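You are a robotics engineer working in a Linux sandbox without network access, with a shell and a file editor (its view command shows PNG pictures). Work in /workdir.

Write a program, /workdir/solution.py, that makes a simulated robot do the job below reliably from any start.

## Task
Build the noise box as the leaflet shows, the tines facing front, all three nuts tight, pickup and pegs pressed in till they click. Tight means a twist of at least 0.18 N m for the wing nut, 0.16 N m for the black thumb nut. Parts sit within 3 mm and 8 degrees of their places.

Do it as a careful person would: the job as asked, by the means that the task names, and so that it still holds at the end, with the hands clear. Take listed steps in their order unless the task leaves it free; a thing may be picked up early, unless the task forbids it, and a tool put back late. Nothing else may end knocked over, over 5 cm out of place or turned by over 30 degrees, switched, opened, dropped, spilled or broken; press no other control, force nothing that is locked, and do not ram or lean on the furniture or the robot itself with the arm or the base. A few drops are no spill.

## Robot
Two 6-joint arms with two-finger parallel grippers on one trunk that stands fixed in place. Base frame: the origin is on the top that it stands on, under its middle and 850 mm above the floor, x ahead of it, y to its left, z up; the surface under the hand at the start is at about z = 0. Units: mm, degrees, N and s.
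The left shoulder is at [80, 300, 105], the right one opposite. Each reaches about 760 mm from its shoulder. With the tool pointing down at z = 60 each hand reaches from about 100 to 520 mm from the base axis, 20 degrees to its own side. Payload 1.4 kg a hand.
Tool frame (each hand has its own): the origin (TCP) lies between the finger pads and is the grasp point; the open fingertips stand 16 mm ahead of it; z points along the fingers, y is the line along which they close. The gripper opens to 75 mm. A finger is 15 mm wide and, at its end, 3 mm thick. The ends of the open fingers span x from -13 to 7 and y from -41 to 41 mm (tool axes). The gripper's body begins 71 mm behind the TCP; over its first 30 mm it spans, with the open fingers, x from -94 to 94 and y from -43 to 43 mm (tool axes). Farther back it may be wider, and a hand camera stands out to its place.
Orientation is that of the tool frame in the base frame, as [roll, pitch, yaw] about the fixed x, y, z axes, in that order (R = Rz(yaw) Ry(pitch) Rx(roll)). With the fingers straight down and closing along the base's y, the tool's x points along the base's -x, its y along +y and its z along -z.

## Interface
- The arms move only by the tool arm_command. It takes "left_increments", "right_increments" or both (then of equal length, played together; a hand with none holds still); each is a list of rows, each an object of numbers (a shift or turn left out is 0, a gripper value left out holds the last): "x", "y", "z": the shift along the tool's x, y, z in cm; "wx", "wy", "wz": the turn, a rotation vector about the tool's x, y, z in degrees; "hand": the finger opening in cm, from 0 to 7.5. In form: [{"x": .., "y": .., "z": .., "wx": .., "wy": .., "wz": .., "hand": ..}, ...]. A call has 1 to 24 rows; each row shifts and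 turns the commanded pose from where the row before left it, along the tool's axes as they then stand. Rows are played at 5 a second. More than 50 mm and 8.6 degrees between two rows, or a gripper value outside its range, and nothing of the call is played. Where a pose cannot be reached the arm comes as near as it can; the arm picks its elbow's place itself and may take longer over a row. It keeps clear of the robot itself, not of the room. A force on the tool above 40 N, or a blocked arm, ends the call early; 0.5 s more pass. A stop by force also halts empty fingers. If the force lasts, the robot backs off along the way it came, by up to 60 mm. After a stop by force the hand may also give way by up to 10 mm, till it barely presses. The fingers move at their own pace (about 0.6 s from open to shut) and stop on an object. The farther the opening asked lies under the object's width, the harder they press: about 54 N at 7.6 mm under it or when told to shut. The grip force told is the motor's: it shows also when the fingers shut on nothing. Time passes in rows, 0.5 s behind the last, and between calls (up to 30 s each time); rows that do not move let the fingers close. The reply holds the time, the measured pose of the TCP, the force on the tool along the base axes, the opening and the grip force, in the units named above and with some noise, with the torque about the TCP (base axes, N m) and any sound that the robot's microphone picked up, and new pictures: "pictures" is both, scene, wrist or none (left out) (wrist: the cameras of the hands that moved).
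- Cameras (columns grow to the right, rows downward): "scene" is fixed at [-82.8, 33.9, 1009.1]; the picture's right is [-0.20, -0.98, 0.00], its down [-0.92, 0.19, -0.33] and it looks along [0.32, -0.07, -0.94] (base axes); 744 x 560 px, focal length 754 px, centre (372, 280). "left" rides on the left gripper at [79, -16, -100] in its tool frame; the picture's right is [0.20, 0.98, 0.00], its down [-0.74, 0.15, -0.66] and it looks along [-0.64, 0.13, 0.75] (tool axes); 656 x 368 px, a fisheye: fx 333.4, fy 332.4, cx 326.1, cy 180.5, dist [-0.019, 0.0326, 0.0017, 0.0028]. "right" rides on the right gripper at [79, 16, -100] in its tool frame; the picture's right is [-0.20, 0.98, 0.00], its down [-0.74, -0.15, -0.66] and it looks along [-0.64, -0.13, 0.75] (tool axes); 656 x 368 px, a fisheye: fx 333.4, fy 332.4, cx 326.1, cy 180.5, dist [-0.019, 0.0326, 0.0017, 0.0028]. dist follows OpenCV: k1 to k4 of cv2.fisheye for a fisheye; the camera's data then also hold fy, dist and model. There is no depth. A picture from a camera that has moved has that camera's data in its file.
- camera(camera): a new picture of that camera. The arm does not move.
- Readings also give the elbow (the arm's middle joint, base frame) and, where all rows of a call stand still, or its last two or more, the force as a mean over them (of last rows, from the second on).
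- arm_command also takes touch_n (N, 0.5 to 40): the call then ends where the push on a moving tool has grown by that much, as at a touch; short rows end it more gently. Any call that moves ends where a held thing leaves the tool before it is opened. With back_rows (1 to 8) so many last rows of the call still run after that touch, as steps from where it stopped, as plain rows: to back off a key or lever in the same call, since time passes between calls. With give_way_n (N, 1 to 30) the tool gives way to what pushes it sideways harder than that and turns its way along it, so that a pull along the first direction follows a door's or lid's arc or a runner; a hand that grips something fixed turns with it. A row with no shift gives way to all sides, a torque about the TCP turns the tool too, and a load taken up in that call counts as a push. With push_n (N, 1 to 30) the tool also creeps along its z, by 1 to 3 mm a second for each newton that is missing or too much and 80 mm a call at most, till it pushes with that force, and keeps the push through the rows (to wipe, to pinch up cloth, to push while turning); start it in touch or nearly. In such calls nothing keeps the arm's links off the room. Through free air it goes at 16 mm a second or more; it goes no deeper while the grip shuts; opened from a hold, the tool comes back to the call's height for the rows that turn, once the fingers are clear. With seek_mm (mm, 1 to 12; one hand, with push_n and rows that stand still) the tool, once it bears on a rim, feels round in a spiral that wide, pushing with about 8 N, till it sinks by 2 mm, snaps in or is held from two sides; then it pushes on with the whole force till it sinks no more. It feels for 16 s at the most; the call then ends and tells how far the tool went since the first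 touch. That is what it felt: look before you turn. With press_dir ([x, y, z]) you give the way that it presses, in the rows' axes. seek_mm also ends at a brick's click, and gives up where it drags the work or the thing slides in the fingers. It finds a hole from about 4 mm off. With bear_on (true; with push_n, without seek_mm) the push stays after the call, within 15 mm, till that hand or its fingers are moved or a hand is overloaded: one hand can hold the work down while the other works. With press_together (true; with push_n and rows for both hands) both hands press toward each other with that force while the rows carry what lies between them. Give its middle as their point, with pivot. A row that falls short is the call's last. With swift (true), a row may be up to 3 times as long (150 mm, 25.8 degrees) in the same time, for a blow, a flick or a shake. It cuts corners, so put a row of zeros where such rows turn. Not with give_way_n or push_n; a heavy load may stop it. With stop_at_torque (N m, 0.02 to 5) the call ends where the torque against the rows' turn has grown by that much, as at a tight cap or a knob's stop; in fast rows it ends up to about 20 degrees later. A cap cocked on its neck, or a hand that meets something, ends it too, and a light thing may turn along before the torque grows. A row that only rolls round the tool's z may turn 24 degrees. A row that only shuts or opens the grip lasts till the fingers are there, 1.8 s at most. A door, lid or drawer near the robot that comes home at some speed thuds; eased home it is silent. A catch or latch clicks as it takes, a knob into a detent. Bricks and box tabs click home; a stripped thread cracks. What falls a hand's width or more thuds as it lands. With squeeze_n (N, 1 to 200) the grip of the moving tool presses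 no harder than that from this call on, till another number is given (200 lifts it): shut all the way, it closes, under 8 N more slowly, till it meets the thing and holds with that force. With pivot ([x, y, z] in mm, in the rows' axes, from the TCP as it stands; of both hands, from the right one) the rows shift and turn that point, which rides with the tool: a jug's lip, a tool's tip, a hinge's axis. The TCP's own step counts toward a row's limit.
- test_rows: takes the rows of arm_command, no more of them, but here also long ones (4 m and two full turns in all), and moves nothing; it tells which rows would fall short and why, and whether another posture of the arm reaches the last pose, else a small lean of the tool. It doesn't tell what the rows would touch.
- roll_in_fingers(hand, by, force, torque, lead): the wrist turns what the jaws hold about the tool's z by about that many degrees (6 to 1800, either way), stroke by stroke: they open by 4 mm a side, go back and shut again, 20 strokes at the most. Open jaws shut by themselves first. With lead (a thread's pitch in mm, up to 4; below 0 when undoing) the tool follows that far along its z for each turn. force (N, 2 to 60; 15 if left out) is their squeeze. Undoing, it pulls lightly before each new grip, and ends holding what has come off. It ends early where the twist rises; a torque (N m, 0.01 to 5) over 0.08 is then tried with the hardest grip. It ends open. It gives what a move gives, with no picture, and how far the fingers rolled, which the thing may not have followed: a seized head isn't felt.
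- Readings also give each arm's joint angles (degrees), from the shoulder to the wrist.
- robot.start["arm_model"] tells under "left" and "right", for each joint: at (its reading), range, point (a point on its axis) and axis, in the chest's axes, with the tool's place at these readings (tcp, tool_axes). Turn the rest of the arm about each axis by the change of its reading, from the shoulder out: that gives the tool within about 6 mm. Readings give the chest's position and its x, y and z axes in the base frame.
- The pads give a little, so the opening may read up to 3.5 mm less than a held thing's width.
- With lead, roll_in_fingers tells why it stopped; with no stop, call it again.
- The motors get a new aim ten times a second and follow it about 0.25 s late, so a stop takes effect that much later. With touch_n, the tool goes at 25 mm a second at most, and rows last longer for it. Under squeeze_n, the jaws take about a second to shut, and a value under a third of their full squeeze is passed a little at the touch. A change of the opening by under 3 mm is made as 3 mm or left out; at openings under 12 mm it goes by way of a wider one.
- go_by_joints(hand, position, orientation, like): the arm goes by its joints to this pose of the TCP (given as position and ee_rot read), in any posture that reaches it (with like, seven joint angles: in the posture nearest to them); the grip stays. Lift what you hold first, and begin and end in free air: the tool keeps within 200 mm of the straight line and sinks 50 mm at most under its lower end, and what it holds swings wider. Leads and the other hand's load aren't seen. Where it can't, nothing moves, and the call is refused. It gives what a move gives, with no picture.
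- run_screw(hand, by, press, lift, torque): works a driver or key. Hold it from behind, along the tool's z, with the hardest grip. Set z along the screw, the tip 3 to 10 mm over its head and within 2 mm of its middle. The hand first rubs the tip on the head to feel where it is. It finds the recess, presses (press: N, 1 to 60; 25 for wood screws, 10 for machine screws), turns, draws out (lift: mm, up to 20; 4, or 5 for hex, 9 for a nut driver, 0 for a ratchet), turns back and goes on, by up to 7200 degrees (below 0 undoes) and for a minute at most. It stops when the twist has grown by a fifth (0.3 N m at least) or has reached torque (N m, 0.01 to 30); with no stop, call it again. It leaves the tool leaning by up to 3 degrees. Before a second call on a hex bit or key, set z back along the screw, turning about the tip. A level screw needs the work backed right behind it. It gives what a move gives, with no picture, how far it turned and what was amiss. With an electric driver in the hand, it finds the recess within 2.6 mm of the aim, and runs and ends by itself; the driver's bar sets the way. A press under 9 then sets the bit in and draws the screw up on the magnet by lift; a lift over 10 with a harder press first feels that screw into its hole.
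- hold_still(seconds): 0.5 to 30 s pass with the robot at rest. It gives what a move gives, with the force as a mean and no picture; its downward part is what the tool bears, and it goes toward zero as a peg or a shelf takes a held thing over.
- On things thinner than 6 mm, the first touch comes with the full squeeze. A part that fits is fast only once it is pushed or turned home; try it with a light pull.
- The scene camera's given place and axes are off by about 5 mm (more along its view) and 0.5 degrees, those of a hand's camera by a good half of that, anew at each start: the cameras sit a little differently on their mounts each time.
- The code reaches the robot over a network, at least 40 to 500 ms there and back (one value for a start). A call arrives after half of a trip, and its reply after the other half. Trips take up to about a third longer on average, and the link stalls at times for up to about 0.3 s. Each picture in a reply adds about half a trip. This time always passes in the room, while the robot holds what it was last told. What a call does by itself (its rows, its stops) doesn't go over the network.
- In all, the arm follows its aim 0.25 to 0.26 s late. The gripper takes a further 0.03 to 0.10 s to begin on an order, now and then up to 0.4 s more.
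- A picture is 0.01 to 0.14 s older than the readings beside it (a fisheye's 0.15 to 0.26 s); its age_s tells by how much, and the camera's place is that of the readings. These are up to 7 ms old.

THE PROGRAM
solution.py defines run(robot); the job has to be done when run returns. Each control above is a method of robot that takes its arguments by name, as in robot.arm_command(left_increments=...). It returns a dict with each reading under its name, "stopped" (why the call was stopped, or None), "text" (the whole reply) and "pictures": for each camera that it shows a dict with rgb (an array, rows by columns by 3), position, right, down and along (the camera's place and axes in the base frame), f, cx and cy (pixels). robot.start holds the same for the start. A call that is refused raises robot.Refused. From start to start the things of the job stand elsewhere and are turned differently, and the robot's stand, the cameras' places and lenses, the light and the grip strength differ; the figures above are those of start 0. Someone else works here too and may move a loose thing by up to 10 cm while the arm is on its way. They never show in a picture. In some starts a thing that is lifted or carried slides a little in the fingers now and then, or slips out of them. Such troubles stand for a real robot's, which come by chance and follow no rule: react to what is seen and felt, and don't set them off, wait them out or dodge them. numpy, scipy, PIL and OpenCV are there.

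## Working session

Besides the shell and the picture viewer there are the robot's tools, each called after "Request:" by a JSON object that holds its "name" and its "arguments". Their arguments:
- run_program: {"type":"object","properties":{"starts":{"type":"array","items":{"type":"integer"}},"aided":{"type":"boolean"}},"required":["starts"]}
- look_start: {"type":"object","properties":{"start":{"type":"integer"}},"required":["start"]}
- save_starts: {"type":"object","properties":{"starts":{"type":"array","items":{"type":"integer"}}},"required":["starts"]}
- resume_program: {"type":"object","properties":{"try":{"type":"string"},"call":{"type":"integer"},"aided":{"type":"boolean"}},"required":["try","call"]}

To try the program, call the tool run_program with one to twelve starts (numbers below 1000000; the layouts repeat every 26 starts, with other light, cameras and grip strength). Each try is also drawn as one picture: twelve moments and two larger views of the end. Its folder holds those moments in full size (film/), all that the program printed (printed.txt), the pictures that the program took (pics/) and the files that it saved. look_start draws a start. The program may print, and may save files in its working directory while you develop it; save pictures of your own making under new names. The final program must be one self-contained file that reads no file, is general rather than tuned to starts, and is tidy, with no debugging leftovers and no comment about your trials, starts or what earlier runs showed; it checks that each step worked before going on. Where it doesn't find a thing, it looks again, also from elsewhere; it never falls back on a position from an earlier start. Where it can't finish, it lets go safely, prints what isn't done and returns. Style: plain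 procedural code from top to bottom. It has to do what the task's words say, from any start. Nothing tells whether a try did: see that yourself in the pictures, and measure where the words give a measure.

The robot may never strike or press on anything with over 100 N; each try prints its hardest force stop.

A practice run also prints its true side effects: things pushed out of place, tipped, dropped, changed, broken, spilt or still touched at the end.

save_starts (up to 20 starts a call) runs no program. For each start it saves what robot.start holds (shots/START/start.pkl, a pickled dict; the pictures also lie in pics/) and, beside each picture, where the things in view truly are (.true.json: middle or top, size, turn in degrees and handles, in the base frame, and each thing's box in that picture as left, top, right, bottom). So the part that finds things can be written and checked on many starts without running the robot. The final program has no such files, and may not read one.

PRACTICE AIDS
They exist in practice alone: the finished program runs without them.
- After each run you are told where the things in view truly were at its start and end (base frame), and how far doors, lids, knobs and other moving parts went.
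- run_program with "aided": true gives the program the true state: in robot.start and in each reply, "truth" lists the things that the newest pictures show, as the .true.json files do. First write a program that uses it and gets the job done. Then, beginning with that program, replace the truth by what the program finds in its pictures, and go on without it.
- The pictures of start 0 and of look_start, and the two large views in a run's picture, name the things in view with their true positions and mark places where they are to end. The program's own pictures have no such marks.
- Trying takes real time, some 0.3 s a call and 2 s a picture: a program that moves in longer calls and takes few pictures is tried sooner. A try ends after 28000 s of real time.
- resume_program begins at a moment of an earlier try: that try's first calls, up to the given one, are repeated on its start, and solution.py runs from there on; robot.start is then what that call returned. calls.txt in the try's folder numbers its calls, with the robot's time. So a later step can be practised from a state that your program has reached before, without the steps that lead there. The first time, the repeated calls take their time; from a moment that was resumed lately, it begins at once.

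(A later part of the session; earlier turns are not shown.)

View /workdir/v/a.png

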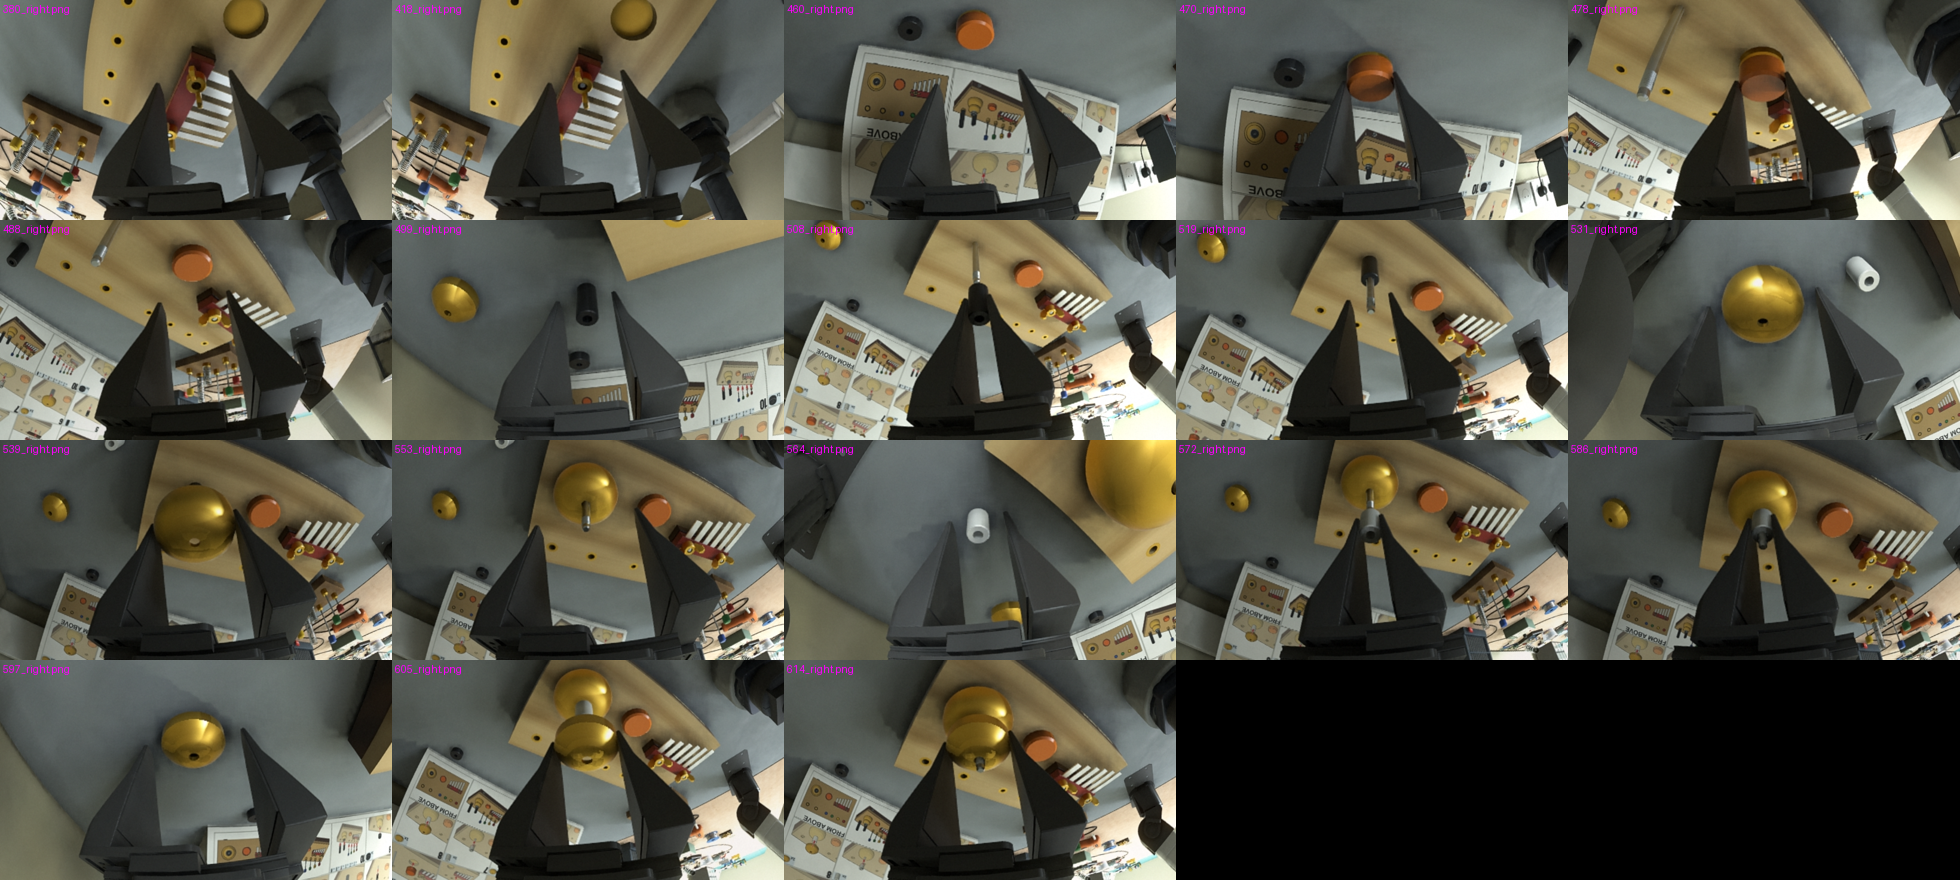

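View /workdir/v/b.png

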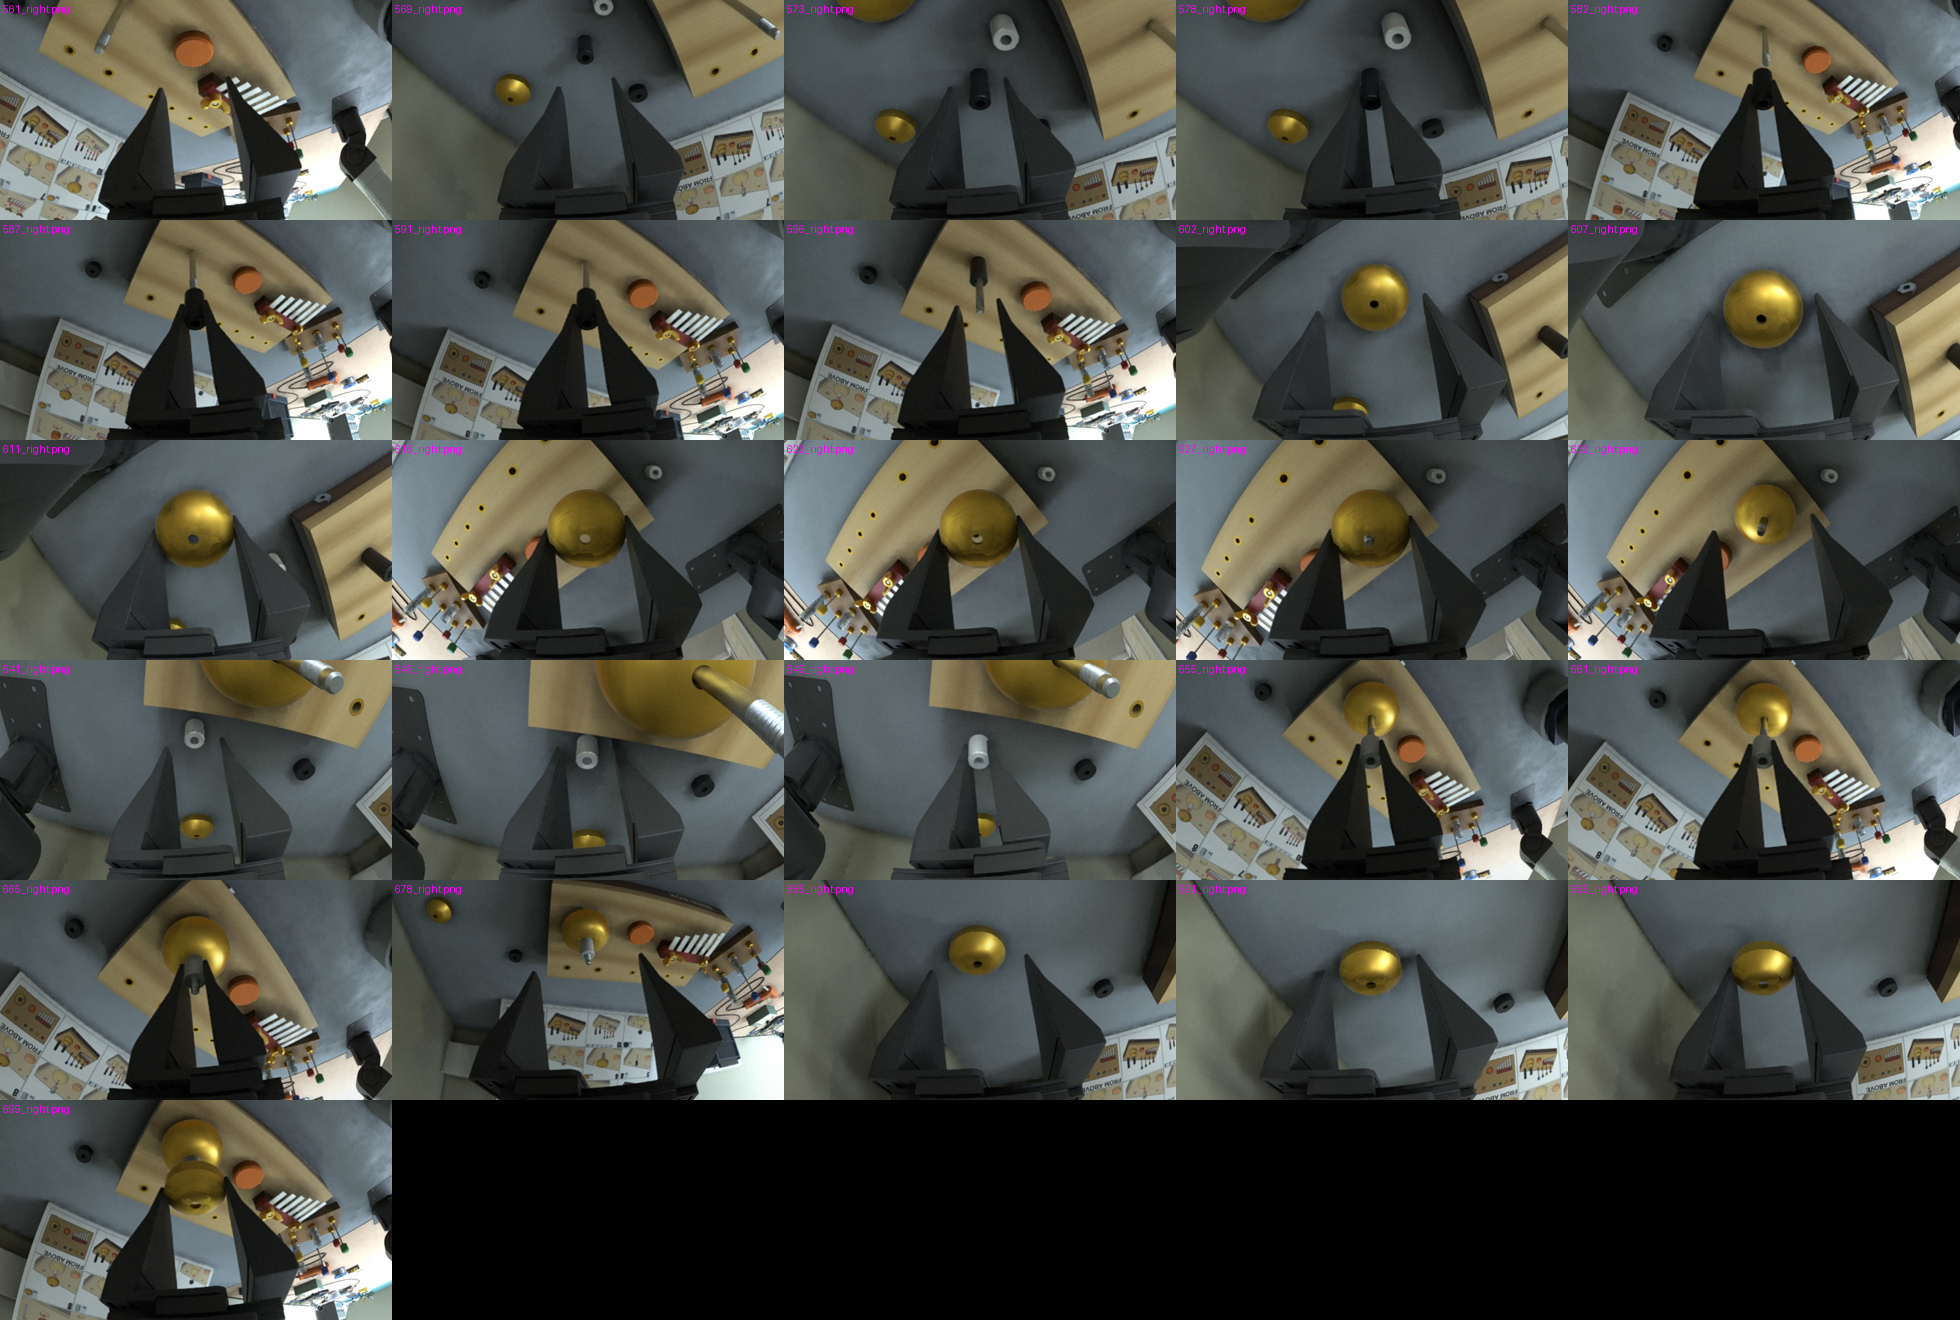

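View /workdir/v/c.png

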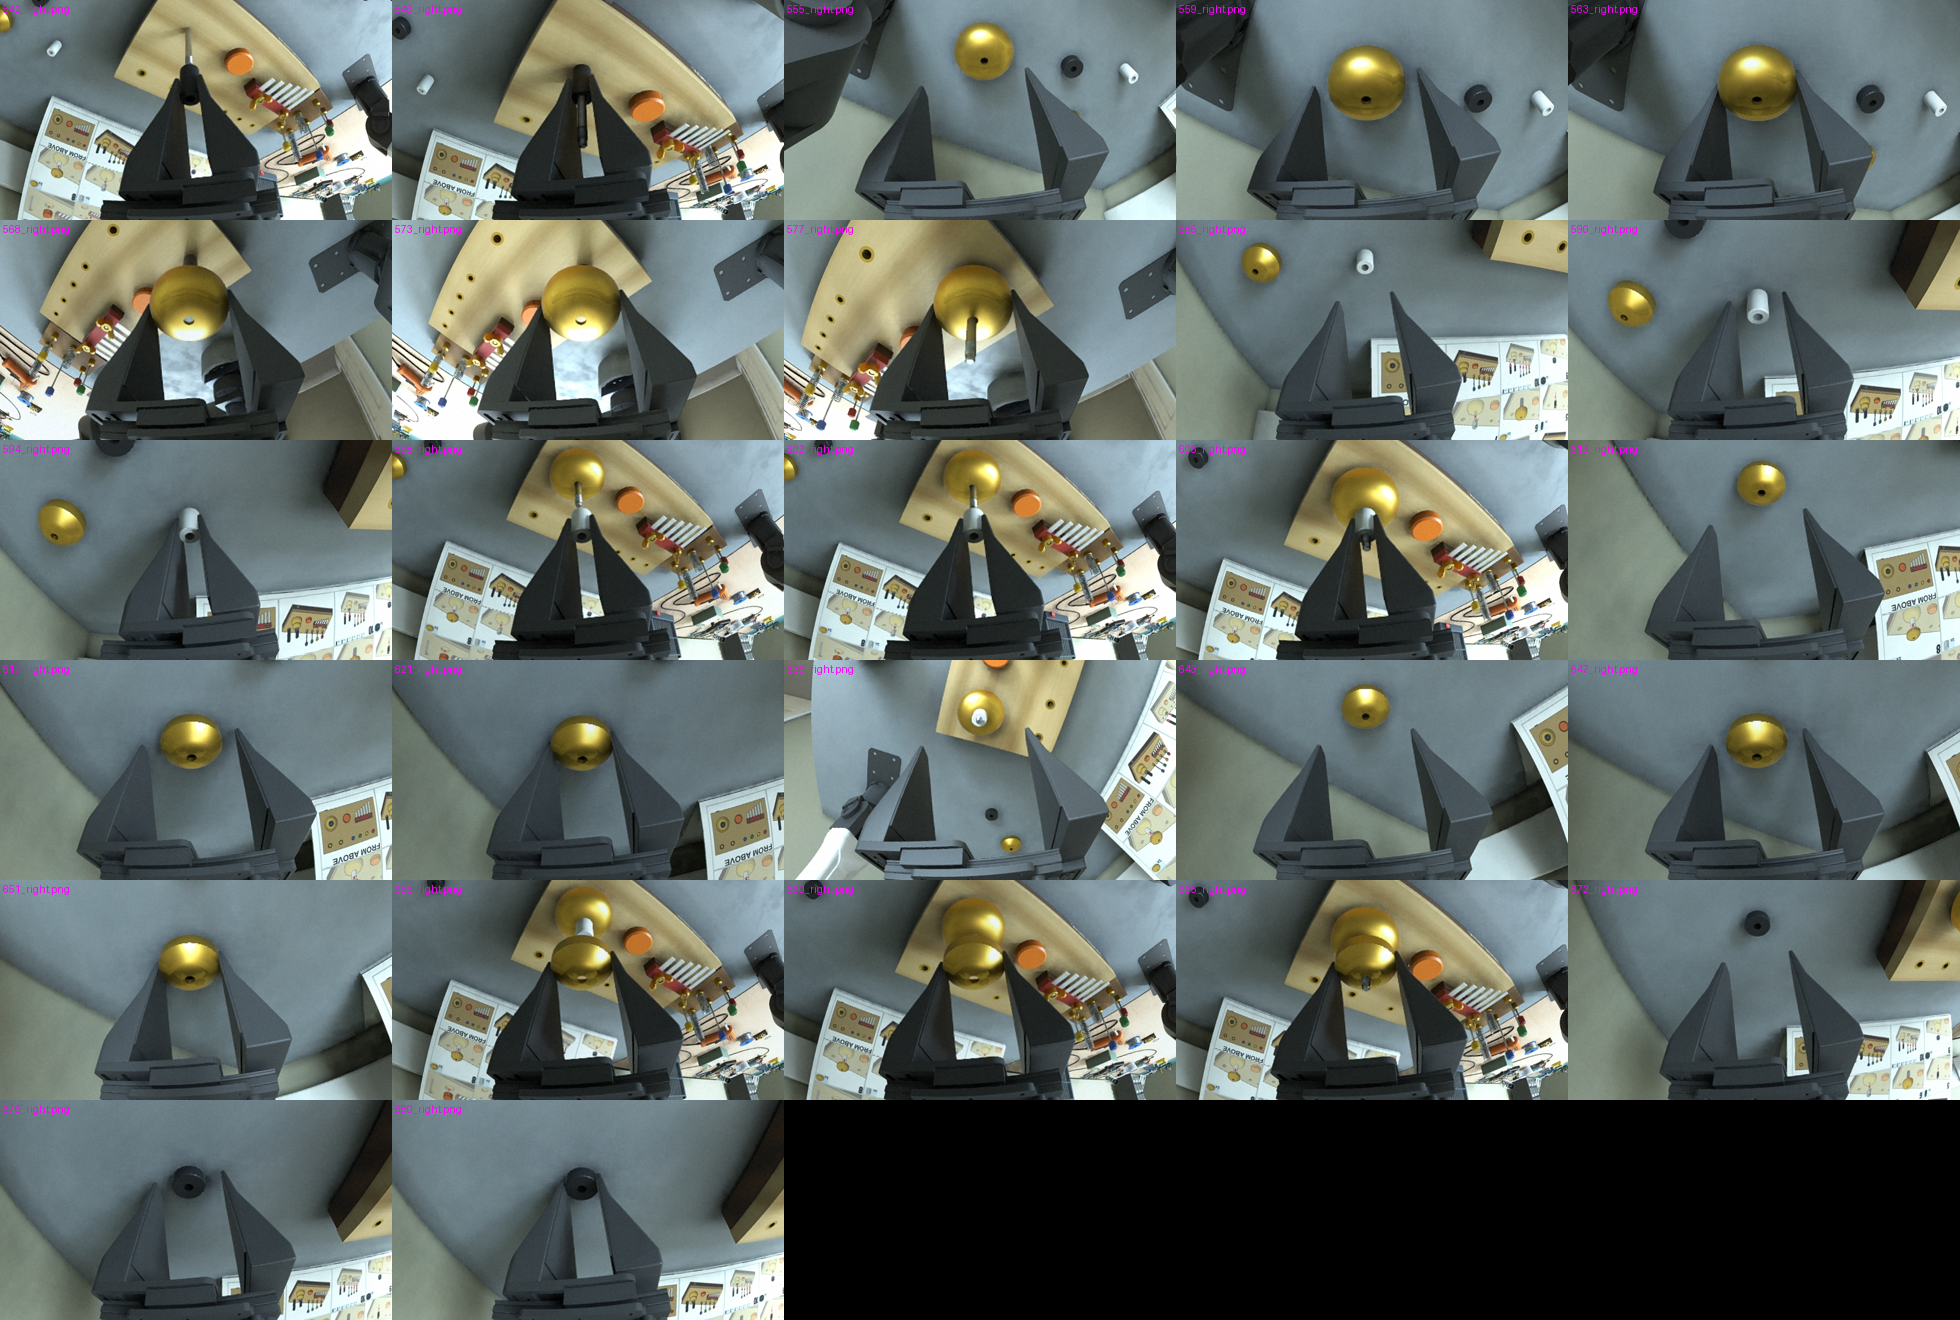

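Request:
{"name": "run_program", "arguments": {"starts": [1045,1046,1047,1048,1049,1050,1051,1052,1053,1054,1055,1056]}}

```text
start 1045: the program ran to its end; ended at 1965 s after 903 calls; force stops 0; side effects: none; picture: runs/049_start1045/film.png
truly, at the start (base frame, mm): noise box body middle [260.0, -25.0, 55.0], turned -90.0 degrees; walnut bridge middle [389.0, -339.0, 5.0], turned -77.0 degrees; tine comb middle [426.0, 91.0, 5.0], turned -65.0 degrees; long black sleeve middle [357.0, -197.0, 15.0], turned -126.0 degrees; large bell middle [162.0, -258.0, 12.0], turned -89.0 degrees; short white sleeve middle [394.0, -202.0, 11.0], turned -96.0 degrees; small bell middle [501.0, -238.0, 10.0], turned -74.0 degrees; wing nut middle [391.0, -5.0, 9.0], turned -30.0 degrees; wing nut middle [430.0, -99.0, 9.0], turned 39.0 degrees; orange pickup middle [430.0, -155.0, 11.0], turned -92.0 degrees; black thumb nut middle [280.0, -258.0, 5.0], turned -59.0 degrees; short spring peg middle [231.0, 157.0, 36.0], turned -79.0 degrees; long spring peg middle [266.0, 209.0, 50.0], turned -79.0 degrees; red tone peg middle [179.0, 192.0, 35.0], turned -79.0 degrees; yellow tone peg middle [274.0, 166.0, 43.0], turned -79.0 degrees; green tone peg middle [188.0, 149.0, 51.0], turned -79.0 degrees
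truly, at the end (base frame, mm): noise box body middle [259.0, -24.0, 55.0], turned -90.0 degrees; walnut bridge middle [246.0, 43.0, 48.0], turned 91.0 degrees; tine comb middle [222.0, 44.0, 57.0], turned -90.0 degrees; large bell middle [232.0, -111.0, 64.0], turned -30.0 degrees; small bell middle [232.0, -111.0, 91.0], turned -46.0 degrees; wing nut middle [246.0, 74.0, 70.0], turned -59.0 degrees; wing nut middle [247.0, 14.0, 70.0], turned 115.0 degrees; orange pickup middle [229.0, -38.0, 44.0], turned -47.0 degrees; black thumb nut middle [232.0, -110.0, 106.0], turned 45.0 degrees; short spring peg middle [314.0, -76.0, 61.0], turned -74.0 degrees; long spring peg middle [314.0, -123.0, 75.0], turned -89.0 degrees; red tone peg middle [312.0, 84.0, 60.0], turned -120.0 degrees; yellow tone peg middle [313.0, 50.0, 68.0], turned -104.0 degrees; green tone peg middle [313.0, 16.0, 76.0], turned -106.0 degrees; blue tone peg middle [313.0, -18.0, 84.0], turned -59.0 degrees; wooden peg rack middle [227.0, 179.0, 9.0], turned -79.0 degrees
The noise box is built.

start 1046: the program ran to its end; ended at 2351 s after 955 calls; force stops 0; side effects: none; picture: runs/049_start1046/film.png
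truly, at the start (base frame, mm): noise box body middle [272.0, 15.0, 55.0], turned -90.0 degrees; walnut bridge middle [431.0, -280.0, 5.0], turned -90.0 degrees; tine comb middle [449.0, 58.0, 5.0], turned -89.0 degrees; long black sleeve middle [264.0, -177.0, 15.0], turned -119.0 degrees; large bell middle [166.0, -298.0, 12.0], turned -84.0 degrees; short white sleeve middle [196.0, -204.0, 11.0], turned -65.0 degrees; small bell middle [338.0, -284.0, 10.0], turned -104.0 degrees; wing nut middle [402.0, -33.0, 9.0], turned -7.0 degrees; wing nut middle [463.0, -25.0, 9.0], turned 36.0 degrees; orange pickup middle [383.0, -163.0, 11.0], turned -70.0 degrees; black thumb nut middle [272.0, -279.0, 5.0], turned -130.0 degrees; short spring peg middle [363.0, 203.0, 36.0], turned -75.0 degrees; long spring peg middle [392.0, 258.0, 51.0], turned -77.0 degrees; red tone peg middle [309.0, 234.0, 35.0], turned -75.0 degrees; yellow tone peg middle [406.0, 214.0, 43.0], turned -75.0 degrees; green tone peg middle [321.0, 191.0, 51.0], turned -75.0 degrees
truly, at the end (base frame, mm): noise box body middle [276.0, 16.0, 55.0], turned -82.0 degrees; walnut bridge middle [255.0, 81.0, 48.0], turned 97.0 degrees; tine comb middle [231.0, 79.0, 57.0], turned -81.0 degrees; large bell middle [259.0, -73.0, 64.0], turned 86.0 degrees; small bell middle [259.0, -73.0, 91.0], turned -55.0 degrees; wing nut middle [251.0, 112.0, 70.0], turned -55.0 degrees; wing nut middle [259.0, 52.0, 70.0], turned 122.0 degrees; orange pickup middle [248.0, -2.0, 44.0], turned -18.0 degrees; black thumb nut middle [260.0, -73.0, 106.0], turned 0.0 degrees; short spring peg middle [336.0, -29.0, 61.0], turned -130.0 degrees; long spring peg middle [343.0, -76.0, 75.0], turned -100.0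 degrees; red tone peg middle [315.0, 130.0, 60.0], turned -113.0 degrees; yellow tone peg middle [320.0, 97.0, 68.0], turned -148.0 degrees; green tone peg middle [324.0, 63.0, 76.0], turned -113.0 degrees; blue tone peg middle [329.0, 29.0, 84.0], turned -67.0 degrees; wooden peg rack middle [358.0, 224.0, 9.0], turned -75.0 degrees
white sleeve: the white sleeve is not seen on its seat
The noise box is built.

start 1047: the program ran to its end; ended at 1959 s after 918 calls; force stops 0; side effects: none; picture: runs/049_start1047/film.png
truly, at the start (base frame, mm): noise box body middle [197.0, -7.0, 55.0], turned -74.0 degrees; walnut bridge middle [348.0, -293.0, 5.0], turned -89.0 degrees; tine comb middle [392.0, 127.0, 5.0], turned -92.0 degrees; long black sleeve middle [215.0, -191.0, 15.0], turned -107.0 degrees; large bell middle [195.0, -314.0, 12.0], turned -93.0 degrees; short white sleeve middle [201.0, -231.0, 11.0], turned -113.0 degrees; small bell middle [284.0, -350.0, 10.0], turned -115.0 degrees; wing nut middle [387.0, -11.0, 9.0], turned 15.0 degrees; wing nut middle [380.0, -104.0, 9.0], turned -18.0 degrees; orange pickup middle [392.0, -161.0, 11.0], turned -81.0 degrees; black thumb nut middle [297.0, -251.0, 5.0], turned -84.0 degrees; short spring peg middle [305.0, 227.0, 36.0], turned -89.0 degrees; long spring peg middle [348.0, 272.0, 50.0], turned -89.0 degrees; red tone peg middle [260.0, 270.0, 35.0], turned -89.0 degrees; yellow tone peg middle [349.0, 228.0, 43.0], turned -89.0 degrees; green tone peg middle [261.0, 226.0, 51.0], turned -89.0 degrees
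truly, at the end (base frame, mm): noise box body middle [196.0, -7.0, 55.0], turned -74.0 degrees; walnut bridge middle [165.0, 54.0, 48.0], turned -74.0 degrees; tine comb middle [143.0, 48.0, 57.0], turned -73.0 degrees; large bell middle [193.0, -98.0, 64.0], turned 14.0 degrees; small bell middle [194.0, -98.0, 91.0], turned -55.0 degrees; wing nut middle [157.0, 83.0, 70.0], turned -50.0 degrees; wing nut middle [174.0, 26.0, 70.0], turned 133.0 degrees; orange pickup middle [171.0, -29.0, 44.0], turned -34.0 degrees; black thumb nut middle [193.0, -98.0, 106.0], turned -49.0 degrees; short spring peg middle [262.0, -42.0, 61.0], turned -148.0 degrees; long spring peg middle [276.0, -89.0, 75.0], turned 150.0 degrees; red tone peg middle [217.0, 111.0, 60.0], turned 31.0 degrees; yellow tone peg middle [227.0, 79.0, 69.0], turned -134.0 degrees; green tone peg middle [237.0, 46.0, 76.0], turned -134.0 degrees; blue tone peg middle [246.0, 14.0, 84.0], turned -179.0 degrees; wooden peg rack middle [304.0, 249.0, 9.0], turned -88.0 degrees
The noise box is built.

start 1048: the program ran to its end; ended at 6642 s after 2385 calls; force stops 0; side effects: none; picture: runs/049_start1048/film.png
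truly, at the start (base frame, mm): noise box body middle [209.0, -39.0, 55.0], turned -74.0 degrees; walnut bridge middle [384.0, -291.0, 5.0], turned -106.0 degrees; tine comb middle [391.0, 60.0, 5.0], turned -83.0 degrees; long black sleeve middle [171.0, -216.0, 15.0], turned -98.0 degrees; large bell middle [188.0, -283.0, 12.0], turned -110.0 degrees; short white sleeve middle [277.0, -241.0, 11.0], turned -64.0 degrees; small bell middle [294.0, -292.0, 10.0], turned -100.0 degrees; wing nut middle [362.0, -35.0, 9.0], turned 13.0 degrees; wing nut middle [417.0, -105.0, 9.0], turned 0.0 degrees; orange pickup middle [415.0, -179.0, 11.0], turned -81.0 degrees; black thumb nut middle [359.0, -204.0, 5.0], turned -77.0 degrees; short spring peg middle [244.0, 182.0, 36.0], turned -79.0 degrees; long spring peg middle [278.0, 233.0, 50.0], turned -79.0 degrees; red tone peg middle [192.0, 216.0, 35.0], turned -79.0 degrees; yellow tone peg middle [287.0, 190.0, 43.0], turned -79.0 degrees; green tone peg middle [201.0, 173.0, 51.0], turned -79.0 degrees
truly, at the end (base frame, mm): noise box body middle [206.0, -39.0, 55.0], turned -75.0 degrees; walnut bridge middle [177.0, 23.0, 48.0], turned -75.0 degrees; tine comb middle [154.0, 18.0, 57.0], turned -75.0 degrees; large bell middle [201.0, -130.0, 64.0], turned -8.0 degrees; small bell middle [201.0, -130.0, 91.0], turned -44.0 degrees; wing nut middle [170.0, 53.0, 70.0], turned 3.0 degrees; wing nut middle [185.0, -5.0, 70.0], turned 127.0 degrees; orange pickup middle [181.0, -60.0, 44.0], turned -24.0 degrees; black thumb nut middle [201.0, -129.0, 106.0], turned 46.0 degrees; short spring peg middle [271.0, -76.0, 61.0], turned -87.0 degrees; long spring peg middle [284.0, -122.0, 75.0], turned -75.0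 degrees; red tone peg middle [230.0, 79.0, 60.0], turned 122.0 degrees; yellow tone peg middle [240.0, 46.0, 68.0], turned -136.0 degrees; green tone peg middle [175.0, 169.0, 19.0], turned -84.0 degrees; blue tone peg middle [257.0, -20.0, 84.0], turned -160.0 degrees; wooden peg rack middle [239.0, 203.0, 9.0], turned -79.0 degrees
black sleeve: the black sleeve did not get to its place
black sleeve: the fingers do not get round the black sleeve
red peg: the red peg did not get to its place
red peg: the fingers missed the red peg
red peg: there is no way to the red peg
red peg: the fingers missed the red peg
red peg: the left arm found no way to its rest
red peg: the red peg is not seen clearly
red peg: the fingers do not get round the red peg
red peg: the red peg is not seen clearly
green peg: the green peg is not seen clearly
green peg: the green peg is not seen clearly
green peg: the green peg is not seen clearly
green peg: the green peg is not seen clearly
green peg: the green peg is not seen clearly
green peg: the green peg is not seen clearly
green peg: the green peg is not seen clearly
green peg: the green peg is not seen clearly
green peg: the green peg is no longer in its place
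green peg: the green peg is not seen clearly
green peg: the green peg is not seen clearly
green peg: the green peg is not seen clearly
green peg: the green peg is not seen clearly
green peg: the green peg is not seen clearly
green peg: the green peg is not seen clearly
green peg: the green peg is not seen clearly
Not done: green peg

start 1049: the program ran to its end; ended at 2314 s after 1004 calls; force stops 0; side effects: none; picture: runs/049_start1049/film.png
truly, at the start (base frame, mm): noise box body middle [221.0, -40.0, 55.0], turned -105.0 degrees; walnut bridge middle [461.0, -271.0, 5.0], turned -75.0 degrees; tine comb middle [394.0, 68.0, 5.0], turned -87.0 degrees; long black sleeve middle [69.0, -119.0, 15.0], turned -108.0 degrees; large bell middle [189.0, -305.0, 12.0], turned -112.0 degrees; short white sleeve middle [239.0, -213.0, 11.0], turned -110.0 degrees; small bell middle [327.0, -279.0, 10.0], turned -111.0 degrees; wing nut middle [411.0, -52.0, 9.0], turned -20.0 degrees; wing nut middle [390.0, -90.0, 9.0], turned 10.0 degrees; orange pickup middle [384.0, -136.0, 11.0], turned -82.0 degrees; black thumb nut middle [370.0, -219.0, 5.0], turned -112.0 degrees; short spring peg middle [210.0, 181.0, 36.0], turned -97.0 degrees; long spring peg middle [259.0, 219.0, 50.0], turned -97.0 degrees; red tone peg middle [172.0, 230.0, 35.0], turned -97.0 degrees; yellow tone peg middle [254.0, 176.0, 43.0], turned -97.0 degrees; green tone peg middle [166.0, 187.0, 51.0], turned -97.0 degrees
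truly, at the end (base frame, mm): noise box body middle [221.0, -40.0, 55.0], turned -105.0 degrees; walnut bridge middle [228.0, 29.0, 48.0], turned 75.0 degrees; tine comb middle [204.0, 34.0, 57.0], turned -105.0 degrees; large bell middle [172.0, -116.0, 64.0], turned -23.0 degrees; small bell middle [172.0, -116.0, 91.0], turned -82.0 degrees; wing nut middle [219.0, 0.0, 70.0], turned 115.0 degrees; wing nut middle [235.0, 58.0, 70.0], turned 149.0 degrees; orange pickup middle [189.0, -46.0, 44.0], turned -53.0 degrees; black thumb nut middle [172.0, -116.0, 106.0], turned -23.0 degrees; short spring peg middle [260.0, -104.0, 61.0], turned -105.0 degrees; long spring peg middle [247.0, -151.0, 75.0], turned -135.0 degrees; red tone peg middle [301.0, 50.0, 60.0], turned -151.0 degrees; yellow tone peg middle [293.0, 17.0, 68.0], turned -90.0 degrees; green tone peg middle [284.0, -16.0, 76.0], turned -121.0 degrees; blue tone peg middle [275.0, -48.0, 84.0], turned -135.0 degrees; wooden peg rack middle [212.0, 203.0, 9.0], turned -97.0 degrees
The noise box is built.

start 1050: the program ran to its end; ended at 1964 s after 936 calls; force stops 0; side effects: none; picture: runs/049_start1050/film.png
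truly, at the start (base frame, mm): noise box body middle [203.0, -25.0, 55.0], turned -76.0 degrees; walnut bridge middle [389.0, -296.0, 5.0], turned -83.0 degrees; tine comb middle [369.0, 86.0, 5.0], turned -95.0 degrees; long black sleeve middle [165.0, -240.0, 15.0], turned -68.0 degrees; large bell middle [228.0, -328.0, 12.0], turned -81.0 degrees; short white sleeve middle [241.0, -247.0, 11.0], turned -110.0 degrees; small bell middle [333.0, -340.0, 10.0], turned -104.0 degrees; wing nut middle [399.0, -8.0, 9.0], turned 9.0 degrees; wing nut middle [411.0, -121.0, 9.0], turned -15.0 degrees; orange pickup middle [386.0, -189.0, 11.0], turned -64.0 degrees; black thumb nut middle [310.0, -200.0, 5.0], turned -85.0 degrees; short spring peg middle [325.0, 172.0, 36.0], turned -91.0 degrees; long spring peg middle [370.0, 215.0, 50.0], turned -91.0 degrees; red tone peg middle [282.0, 216.0, 35.0], turned -91.0 degrees; yellow tone peg middle [369.0, 171.0, 43.0], turned -91.0 degrees; green tone peg middle [281.0, 172.0, 51.0], turned -91.0 degrees
truly, at the end (base frame, mm): noise box body middle [203.0, -25.0, 55.0], turned -76.0 degrees; walnut bridge middle [174.0, 37.0, 48.0], turned 104.0 degrees; tine comb middle [152.0, 33.0, 57.0], turned -76.0 degrees; large bell middle [196.0, -116.0, 64.0], turned 8.0 degrees; small bell middle [196.0, -115.0, 91.0], turned -45.0 degrees; wing nut middle [182.0, 9.0, 70.0], turned -45.0 degrees; wing nut middle [167.0, 67.0, 70.0], turned 57.0 degrees; orange pickup middle [177.0, -46.0, 44.0], turned -4.0 degrees; black thumb nut middle [196.0, -115.0, 106.0], turned -49.0 degrees; short spring peg middle [267.0, -63.0, 61.0], turned -120.0 degrees; long spring peg middle [278.0, -109.0, 75.0], turned -166.0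 degrees; red tone peg middle [229.0, 93.0, 60.0], turned 16.0 degrees; yellow tone peg middle [237.0, 60.0, 68.0], turned -134.0 degrees; green tone peg middle [245.0, 27.0, 76.0], turned -122.0 degrees; blue tone peg middle [253.0, -6.0, 84.0], turned 177.0 degrees; wooden peg rack middle [326.0, 194.0, 9.0], turned -91.0 degrees
The noise box is built.

start 1051: the program ran to its end; ended at 2101 s after 998 calls; force stops 0; side effects: none; picture: runs/049_start1051/film.png
truly, at the start (base frame, mm): noise box body middle [196.0, -32.0, 55.0], turned -114.0 degrees; walnut bridge middle [397.0, -288.0, 5.0], turned -89.0 degrees; tine comb middle [412.0, 116.0, 5.0], turned -106.0 degrees; long black sleeve middle [190.0, -226.0, 15.0], turned -94.0 degrees; large bell middle [159.0, -315.0, 12.0], turned -71.0 degrees; short white sleeve middle [365.0, -145.0, 11.0], turned -94.0 degrees; small bell middle [251.0, -272.0, 10.0], turned -89.0 degrees; wing nut middle [430.0, -27.0, 9.0], turned -23.0 degrees; wing nut middle [397.0, -87.0, 9.0], turned 8.0 degrees; orange pickup middle [394.0, -187.0, 11.0], turned -98.0 degrees; black thumb nut middle [338.0, -227.0, 5.0], turned -115.0 degrees; short spring peg middle [282.0, 193.0, 36.0], turned -75.0 degrees; long spring peg middle [313.0, 247.0, 50.0], turned -75.0 degrees; red tone peg middle [228.0, 224.0, 35.0], turned -75.0 degrees; yellow tone peg middle [324.0, 204.0, 43.0], turned -75.0 degrees; green tone peg middle [239.0, 181.0, 51.0], turned -75.0 degrees
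truly, at the end (base frame, mm): noise box body middle [196.0, -32.0, 55.0], turned -114.0 degrees; walnut bridge middle [211.0, 35.0, 48.0], turned -114.0 degrees; tine comb middle [190.0, 45.0, 57.0], turned -114.0 degrees; large bell middle [135.0, -100.0, 64.0], turned -49.0 degrees; small bell middle [135.0, -99.0, 91.0], turned -54.0 degrees; wing nut middle [200.0, 7.0, 70.0], turned 110.0 degrees; wing nut middle [224.0, 62.0, 70.0], turned 140.0 degrees; orange pickup middle [163.0, -33.0, 44.0], turned -28.0 degrees; black thumb nut middle [135.0, -100.0, 106.0], turned -29.0 degrees; short spring peg middle [224.0, -102.0, 61.0], turned 173.0 degrees; long spring peg middle [205.0, -145.0, 75.0], turned -81.0 degrees; red tone peg middle [289.0, 45.0, 60.0], turned -143.0 degrees; yellow tone peg middle [275.0, 14.0, 68.0], turned -171.0 degrees; green tone peg middle [261.0, -17.0, 76.0], turned -113.0 degrees; blue tone peg middle [247.0, -49.0, 84.0], turned -97.0 degrees; wooden peg rack middle [276.0, 214.0, 9.0], turned -75.0 degrees
The noise box is built.

start 1052: the program ran to its end; ended at 2493 s after 998 calls; force stops 1, the hardest at 40 N; side effects: none; picture: runs/049_start1052/film.png
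truly, at the start (base frame, mm): noise box body middle [246.0, -23.0, 55.0], turned -83.0 degrees; walnut bridge middle [534.0, -256.0, 5.0], turned -94.0 degrees; tine comb middle [360.0, 195.0, 5.0], turned -115.0 degrees; long black sleeve middle [358.0, -215.0, 15.0], turned -102.0 degrees; large bell middle [258.0, -288.0, 12.0], turned -75.0 degrees; short white sleeve middle [251.0, -211.0, 11.0], turned -110.0 degrees; small bell middle [351.0, -287.0, 10.0], turned -60.0 degrees; wing nut middle [471.0, -25.0, 9.0], turned -48.0 degrees; wing nut middle [436.0, -92.0, 9.0], turned -10.0 degrees; orange pickup middle [424.0, -147.0, 11.0], turned -94.0 degrees; black thumb nut middle [375.0, -157.0, 5.0], turned -94.0 degrees; short spring peg middle [193.0, 205.0, 36.0], turned -99.0 degrees; long spring peg middle [244.0, 242.0, 50.0], turned -99.0 degrees; red tone peg middle [157.0, 255.0, 35.0], turned -99.0 degrees; yellow tone peg middle [237.0, 198.0, 43.0], turned -99.0 degrees; green tone peg middle [150.0, 212.0, 51.0], turned -99.0 degrees
truly, at the end (base frame, mm): noise box body middle [245.0, -23.0, 55.0], turned -83.0 degrees; walnut bridge middle [224.0, 43.0, 48.0], turned -83.0 degrees; tine comb middle [200.0, 41.0, 57.0], turned -83.0 degrees; large bell middle [227.0, -111.0, 64.0], turned -23.0 degrees; small bell middle [227.0, -111.0, 91.0], turned -8.0 degrees; wing nut middle [220.0, 73.0, 70.0], turned 135.0 degrees; wing nut middle [228.0, 14.0, 70.0], turned 122.0 degrees; orange pickup middle [217.0, -40.0, 44.0], turned -40.0 degrees; black thumb nut middle [228.0, -111.0, 106.0], turned -53.0 degrees; short spring peg middle [305.0, -68.0, 61.0], turned 128.0 degrees; long spring peg middle [312.0, -116.0, 75.0], turned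 -127.0 degrees; red tone peg middle [285.0, 91.0, 60.0], turned 143.0 degrees; yellow tone peg middle [289.0, 58.0, 68.0], turned -82.0 degrees; green tone peg middle [293.0, 24.0, 76.0], turned -128.0 degrees; blue tone peg middle [297.0, -10.0, 84.0], turned -112.0 degrees; wooden peg rack middle [197.0, 227.0, 9.0], turned -99.0 degrees
The noise box is built.

start 1053: the program ran to its end; ended at 2200 s after 964 calls; force stops 0; side effects: none; picture: runs/049_start1053/film.png
truly, at the start (base frame, mm): noise box body middle [203.0, -24.0, 55.0], turned -98.0 degrees; walnut bridge middle [452.0, -285.0, 5.0], turned -84.0 degrees; tine comb middle [367.0, 68.0, 5.0], turned -113.0 degrees; long black sleeve middle [201.0, -206.0, 15.0], turned -85.0 degrees; large bell middle [233.0, -297.0, 12.0], turned -99.0 degrees; short white sleeve middle [325.0, -134.0, 11.0], turned -89.0 degrees; small bell middle [329.0, -280.0, 10.0], turned -57.0 degrees; wing nut middle [392.0, -52.0, 9.0], turned 1.0 degrees; wing nut middle [384.0, -143.0, 9.0], turned 2.0 degrees; orange pickup middle [339.0, -84.0, 11.0], turned -92.0 degrees; black thumb nut middle [367.0, -197.0, 5.0], turned -111.0 degrees; short spring peg middle [240.0, 208.0, 36.0], turned -68.0 degrees; long spring peg middle [264.0, 265.0, 50.0], turned -68.0 degrees; red tone peg middle [183.0, 232.0, 35.0], turned -68.0 degrees; yellow tone peg middle [281.0, 225.0, 43.0], turned -68.0 degrees; green tone peg middle [199.0, 192.0, 51.0], turned -68.0 degrees
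truly, at the end (base frame, mm): noise box body middle [202.0, -25.0, 55.0], turned -98.0 degrees; walnut bridge middle [199.0, 44.0, 48.0], turned 83.0 degrees; tine comb middle [176.0, 47.0, 57.0], turned -97.0 degrees; large bell middle [163.0, -107.0, 64.0], turned -17.0 degrees; small bell middle [163.0, -106.0, 91.0], turned -20.0 degrees; wing nut middle [195.0, 14.0, 70.0], turned 121.0 degrees; wing nut middle [203.0, 74.0, 70.0], turned 127.0 degrees; orange pickup middle [171.0, -35.0, 44.0], turned -85.0 degrees; black thumb nut middle [163.0, -106.0, 106.0], turned -14.0 degrees; short spring peg middle [249.0, -84.0, 61.0], turned -128.0 degrees; long spring peg middle [243.0, -131.0, 75.0], turned -114.0 degrees; red tone peg middle [270.0, 75.0, 60.0], turned -127.0 degrees; yellow tone peg middle [266.0, 41.0, 68.0], turned -157.0 degrees; green tone peg middle [261.0, 8.0, 76.0], turned -112.0 degrees; blue tone peg middle [257.0, -26.0, 84.0], turned -82.0 degrees; used carbon filter middle [477.0, 460.0, 104.0]
left wing nut: the fingers missed the left wing nut
The noise box is built.

start 1054: the program ran to its end; ended at 1982 s after 918 calls; force stops 0; side effects: none; picture: runs/049_start1054/film.png
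truly, at the start (base frame, mm): noise box body middle [218.0, 1.0, 55.0], turned -75.0 degrees; walnut bridge middle [459.0, -260.0, 5.0], turned -90.0 degrees; tine comb middle [379.0, 75.0, 5.0], turned -88.0 degrees; long black sleeve middle [268.0, -248.0, 15.0], turned -79.0 degrees; large bell middle [171.0, -271.0, 12.0], turned -97.0 degrees; short white sleeve middle [217.0, -171.0, 11.0], turned -100.0 degrees; small bell middle [280.0, -300.0, 10.0], turned -101.0 degrees; wing nut middle [386.0, -10.0, 9.0], turned -14.0 degrees; wing nut middle [377.0, -99.0, 9.0], turned 32.0 degrees; orange pickup middle [401.0, -192.0, 11.0], turned -104.0 degrees; black thumb nut middle [300.0, -208.0, 5.0], turned -108.0 degrees; short spring peg middle [250.0, 229.0, 36.0], turned -83.0 degrees; long spring peg middle [288.0, 278.0, 50.0], turned -83.0 degrees; red tone peg middle [201.0, 267.0, 35.0], turned -83.0 degrees; yellow tone peg middle [293.0, 234.0, 43.0], turned -83.0 degrees; green tone peg middle [206.0, 223.0, 51.0], turned -83.0 degrees
truly, at the end (base frame, mm): noise box body middle [217.0, 1.0, 55.0], turned -75.0 degrees; walnut bridge middle [188.0, 63.0, 48.0], turned -75.0 degrees; tine comb middle [164.0, 57.0, 57.0], turned -75.0 degrees; large bell middle [212.0, -90.0, 64.0], turned -3.0 degrees; small bell middle [211.0, -90.0, 91.0], turned -43.0 degrees; wing nut middle [180.0, 92.0, 70.0], turned -48.0 degrees; wing nut middle [196.0, 34.0, 70.0], turned 128.0 degrees; orange pickup middle [191.0, -20.0, 44.0], turned -45.0 degrees; black thumb nut middle [212.0, -90.0, 106.0], turned -3.0 degrees; short spring peg middle [282.0, -36.0, 61.0], turned -107.0 degrees; long spring peg middle [296.0, -83.0, 75.0], turned -92.0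 degrees; red tone peg middle [242.0, 119.0, 60.0], turned -137.0 degrees; yellow tone peg middle [250.0, 86.0, 68.0], turned -137.0 degrees; green tone peg middle [259.0, 53.0, 76.0], turned -162.0 degrees; blue tone peg middle [268.0, 20.0, 84.0], turned 178.0 degrees; wooden peg rack middle [247.0, 250.0, 9.0], turned -83.0 degrees
white sleeve: the white sleeve has slipped out
The noise box is built.

start 1055: the program ran to its end; ended at 2340 s after 994 calls; force stops 0; side effects: none; picture: runs/049_start1055/film.png
truly, at the start (base frame, mm): noise box body middle [301.0, -23.0, 55.0], turned -92.0 degrees; walnut bridge middle [466.0, -290.0, 5.0], turned -62.0 degrees; tine comb middle [317.0, 209.0, 5.0], turned -101.0 degrees; long black sleeve middle [213.0, -198.0, 15.0], turned -101.0 degrees; large bell middle [208.0, -286.0, 12.0], turned -117.0 degrees; short white sleeve middle [294.0, -205.0, 11.0], turned -78.0 degrees; small bell middle [378.0, -274.0, 10.0], turned -88.0 degrees; wing nut middle [440.0, -41.0, 9.0], turned -6.0 degrees; wing nut middle [434.0, -86.0, 9.0], turned 22.0 degrees; orange pickup middle [306.0, -270.0, 11.0], turned -70.0 degrees; black thumb nut middle [455.0, -163.0, 5.0], turned -105.0 degrees; short spring peg middle [186.0, 149.0, 36.0], turned -90.0 degrees; long spring peg middle [230.0, 193.0, 50.0], turned -90.0 degrees; red tone peg middle [142.0, 193.0, 35.0], turned -90.0 degrees; yellow tone peg middle [230.0, 149.0, 43.0], turned -90.0 degrees; green tone peg middle [142.0, 149.0, 51.0], turned -90.0 degrees
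truly, at the end (base frame, mm): noise box body middle [301.0, -23.0, 55.0], turned -92.0 degrees; walnut bridge middle [292.0, 45.0, 48.0], turned 87.0 degrees; tine comb middle [268.0, 46.0, 57.0], turned -92.0 degrees; large bell middle [269.0, -108.0, 64.0], turned -46.0 degrees; small bell middle [270.0, -108.0, 91.0], turned -47.0 degrees; wing nut middle [291.0, 15.0, 70.0], turned 118.0 degrees; wing nut middle [293.0, 75.0, 70.0], turned 24.0 degrees; orange pickup middle [271.0, -36.0, 44.0], turned 1.0 degrees; black thumb nut middle [269.0, -108.0, 106.0], turned -59.0 degrees; short spring peg middle [353.0, -78.0, 61.0], turned -93.0 degrees; long spring peg middle [351.0, -126.0, 75.0], turned -138.0 degrees; red tone peg middle [360.0, 82.0, 60.0], turned -123.0 degrees; yellow tone peg middle [358.0, 48.0, 68.0], turned -63.0 degrees; green tone peg middle [357.0, 14.0, 76.0], turned -63.0 degrees; blue tone peg middle [355.0, -20.0, 84.0], turned -63.0 degrees; glue stick in the gun middle [292.0, 475.0, 15.0], turned -170.0 degrees
The noise box is built.

start 1056: the program ran to its end; ended at 2057 s after 977 calls; force stops 0; side effects: none; picture: runs/049_start1056/film.png
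truly, at the start (base frame, mm): noise box body middle [295.0, 11.0, 55.0], turned -84.0 degrees; walnut bridge middle [437.0, -296.0, 5.0], turned -83.0 degrees; tine comb middle [442.0, 88.0, 5.0], turned -95.0 degrees; long black sleeve middle [163.0, -139.0, 15.0], turned -102.0 degrees; large bell middle [160.0, -222.0, 12.0], turned -58.0 degrees; short white sleeve middle [287.0, -250.0, 11.0], turned -72.0 degrees; small bell middle [312.0, -299.0, 10.0], turned -89.0 degrees; wing nut middle [423.0, -48.0, 9.0], turned -8.0 degrees; wing nut middle [356.0, -160.0, 9.0], turned -10.0 degrees; orange pickup middle [422.0, -140.0, 11.0], turned -84.0 degrees; black thumb nut middle [374.0, -266.0, 5.0], turned -71.0 degrees; short spring peg middle [265.0, 222.0, 36.0], turned -57.0 degrees; long spring peg middle [278.0, 282.0, 50.0], turned -57.0 degrees; red tone peg middle [204.0, 235.0, 35.0], turned -57.0 degrees; yellow tone peg middle [302.0, 245.0, 43.0], turned -57.0 degrees; green tone peg middle [228.0, 198.0, 51.0], turned -57.0 degrees
truly, at the end (base frame, mm): noise box body middle [294.0, 11.0, 55.0], turned -84.0 degrees; walnut bridge middle [275.0, 78.0, 48.0], turned -84.0 degrees; tine comb middle [251.0, 76.0, 57.0], turned -84.0 degrees; large bell middle [274.0, -77.0, 64.0], turned -9.0 degrees; small bell middle [275.0, -76.0, 91.0], turned -40.0 degrees; wing nut middle [279.0, 48.0, 70.0], turned 123.0 degrees; wing nut middle [273.0, 108.0, 70.0], turned 134.0 degrees; orange pickup middle [266.0, -5.0, 44.0], turned -19.0 degrees; black thumb nut middle [275.0, -77.0, 106.0], turned 57.0 degrees; short spring peg middle [353.0, -35.0, 61.0], turned -100.0 degrees; long spring peg middle [359.0, -84.0, 76.0], turned -83.0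 degrees; red tone peg middle [337.0, 124.0, 60.0], turned -114.0 degrees; yellow tone peg middle [341.0, 90.0, 68.0], turned -144.0 degrees; green tone peg middle [344.0, 57.0, 76.0], turned -100.0 degrees; blue tone peg middle [347.0, 23.0, 84.0], turned -55.0 degrees; wooden peg rack middle [253.0, 240.0, 9.0], turned -57.0 degrees
bridge: the bridge is no longer in its place
The noise box is built.
```

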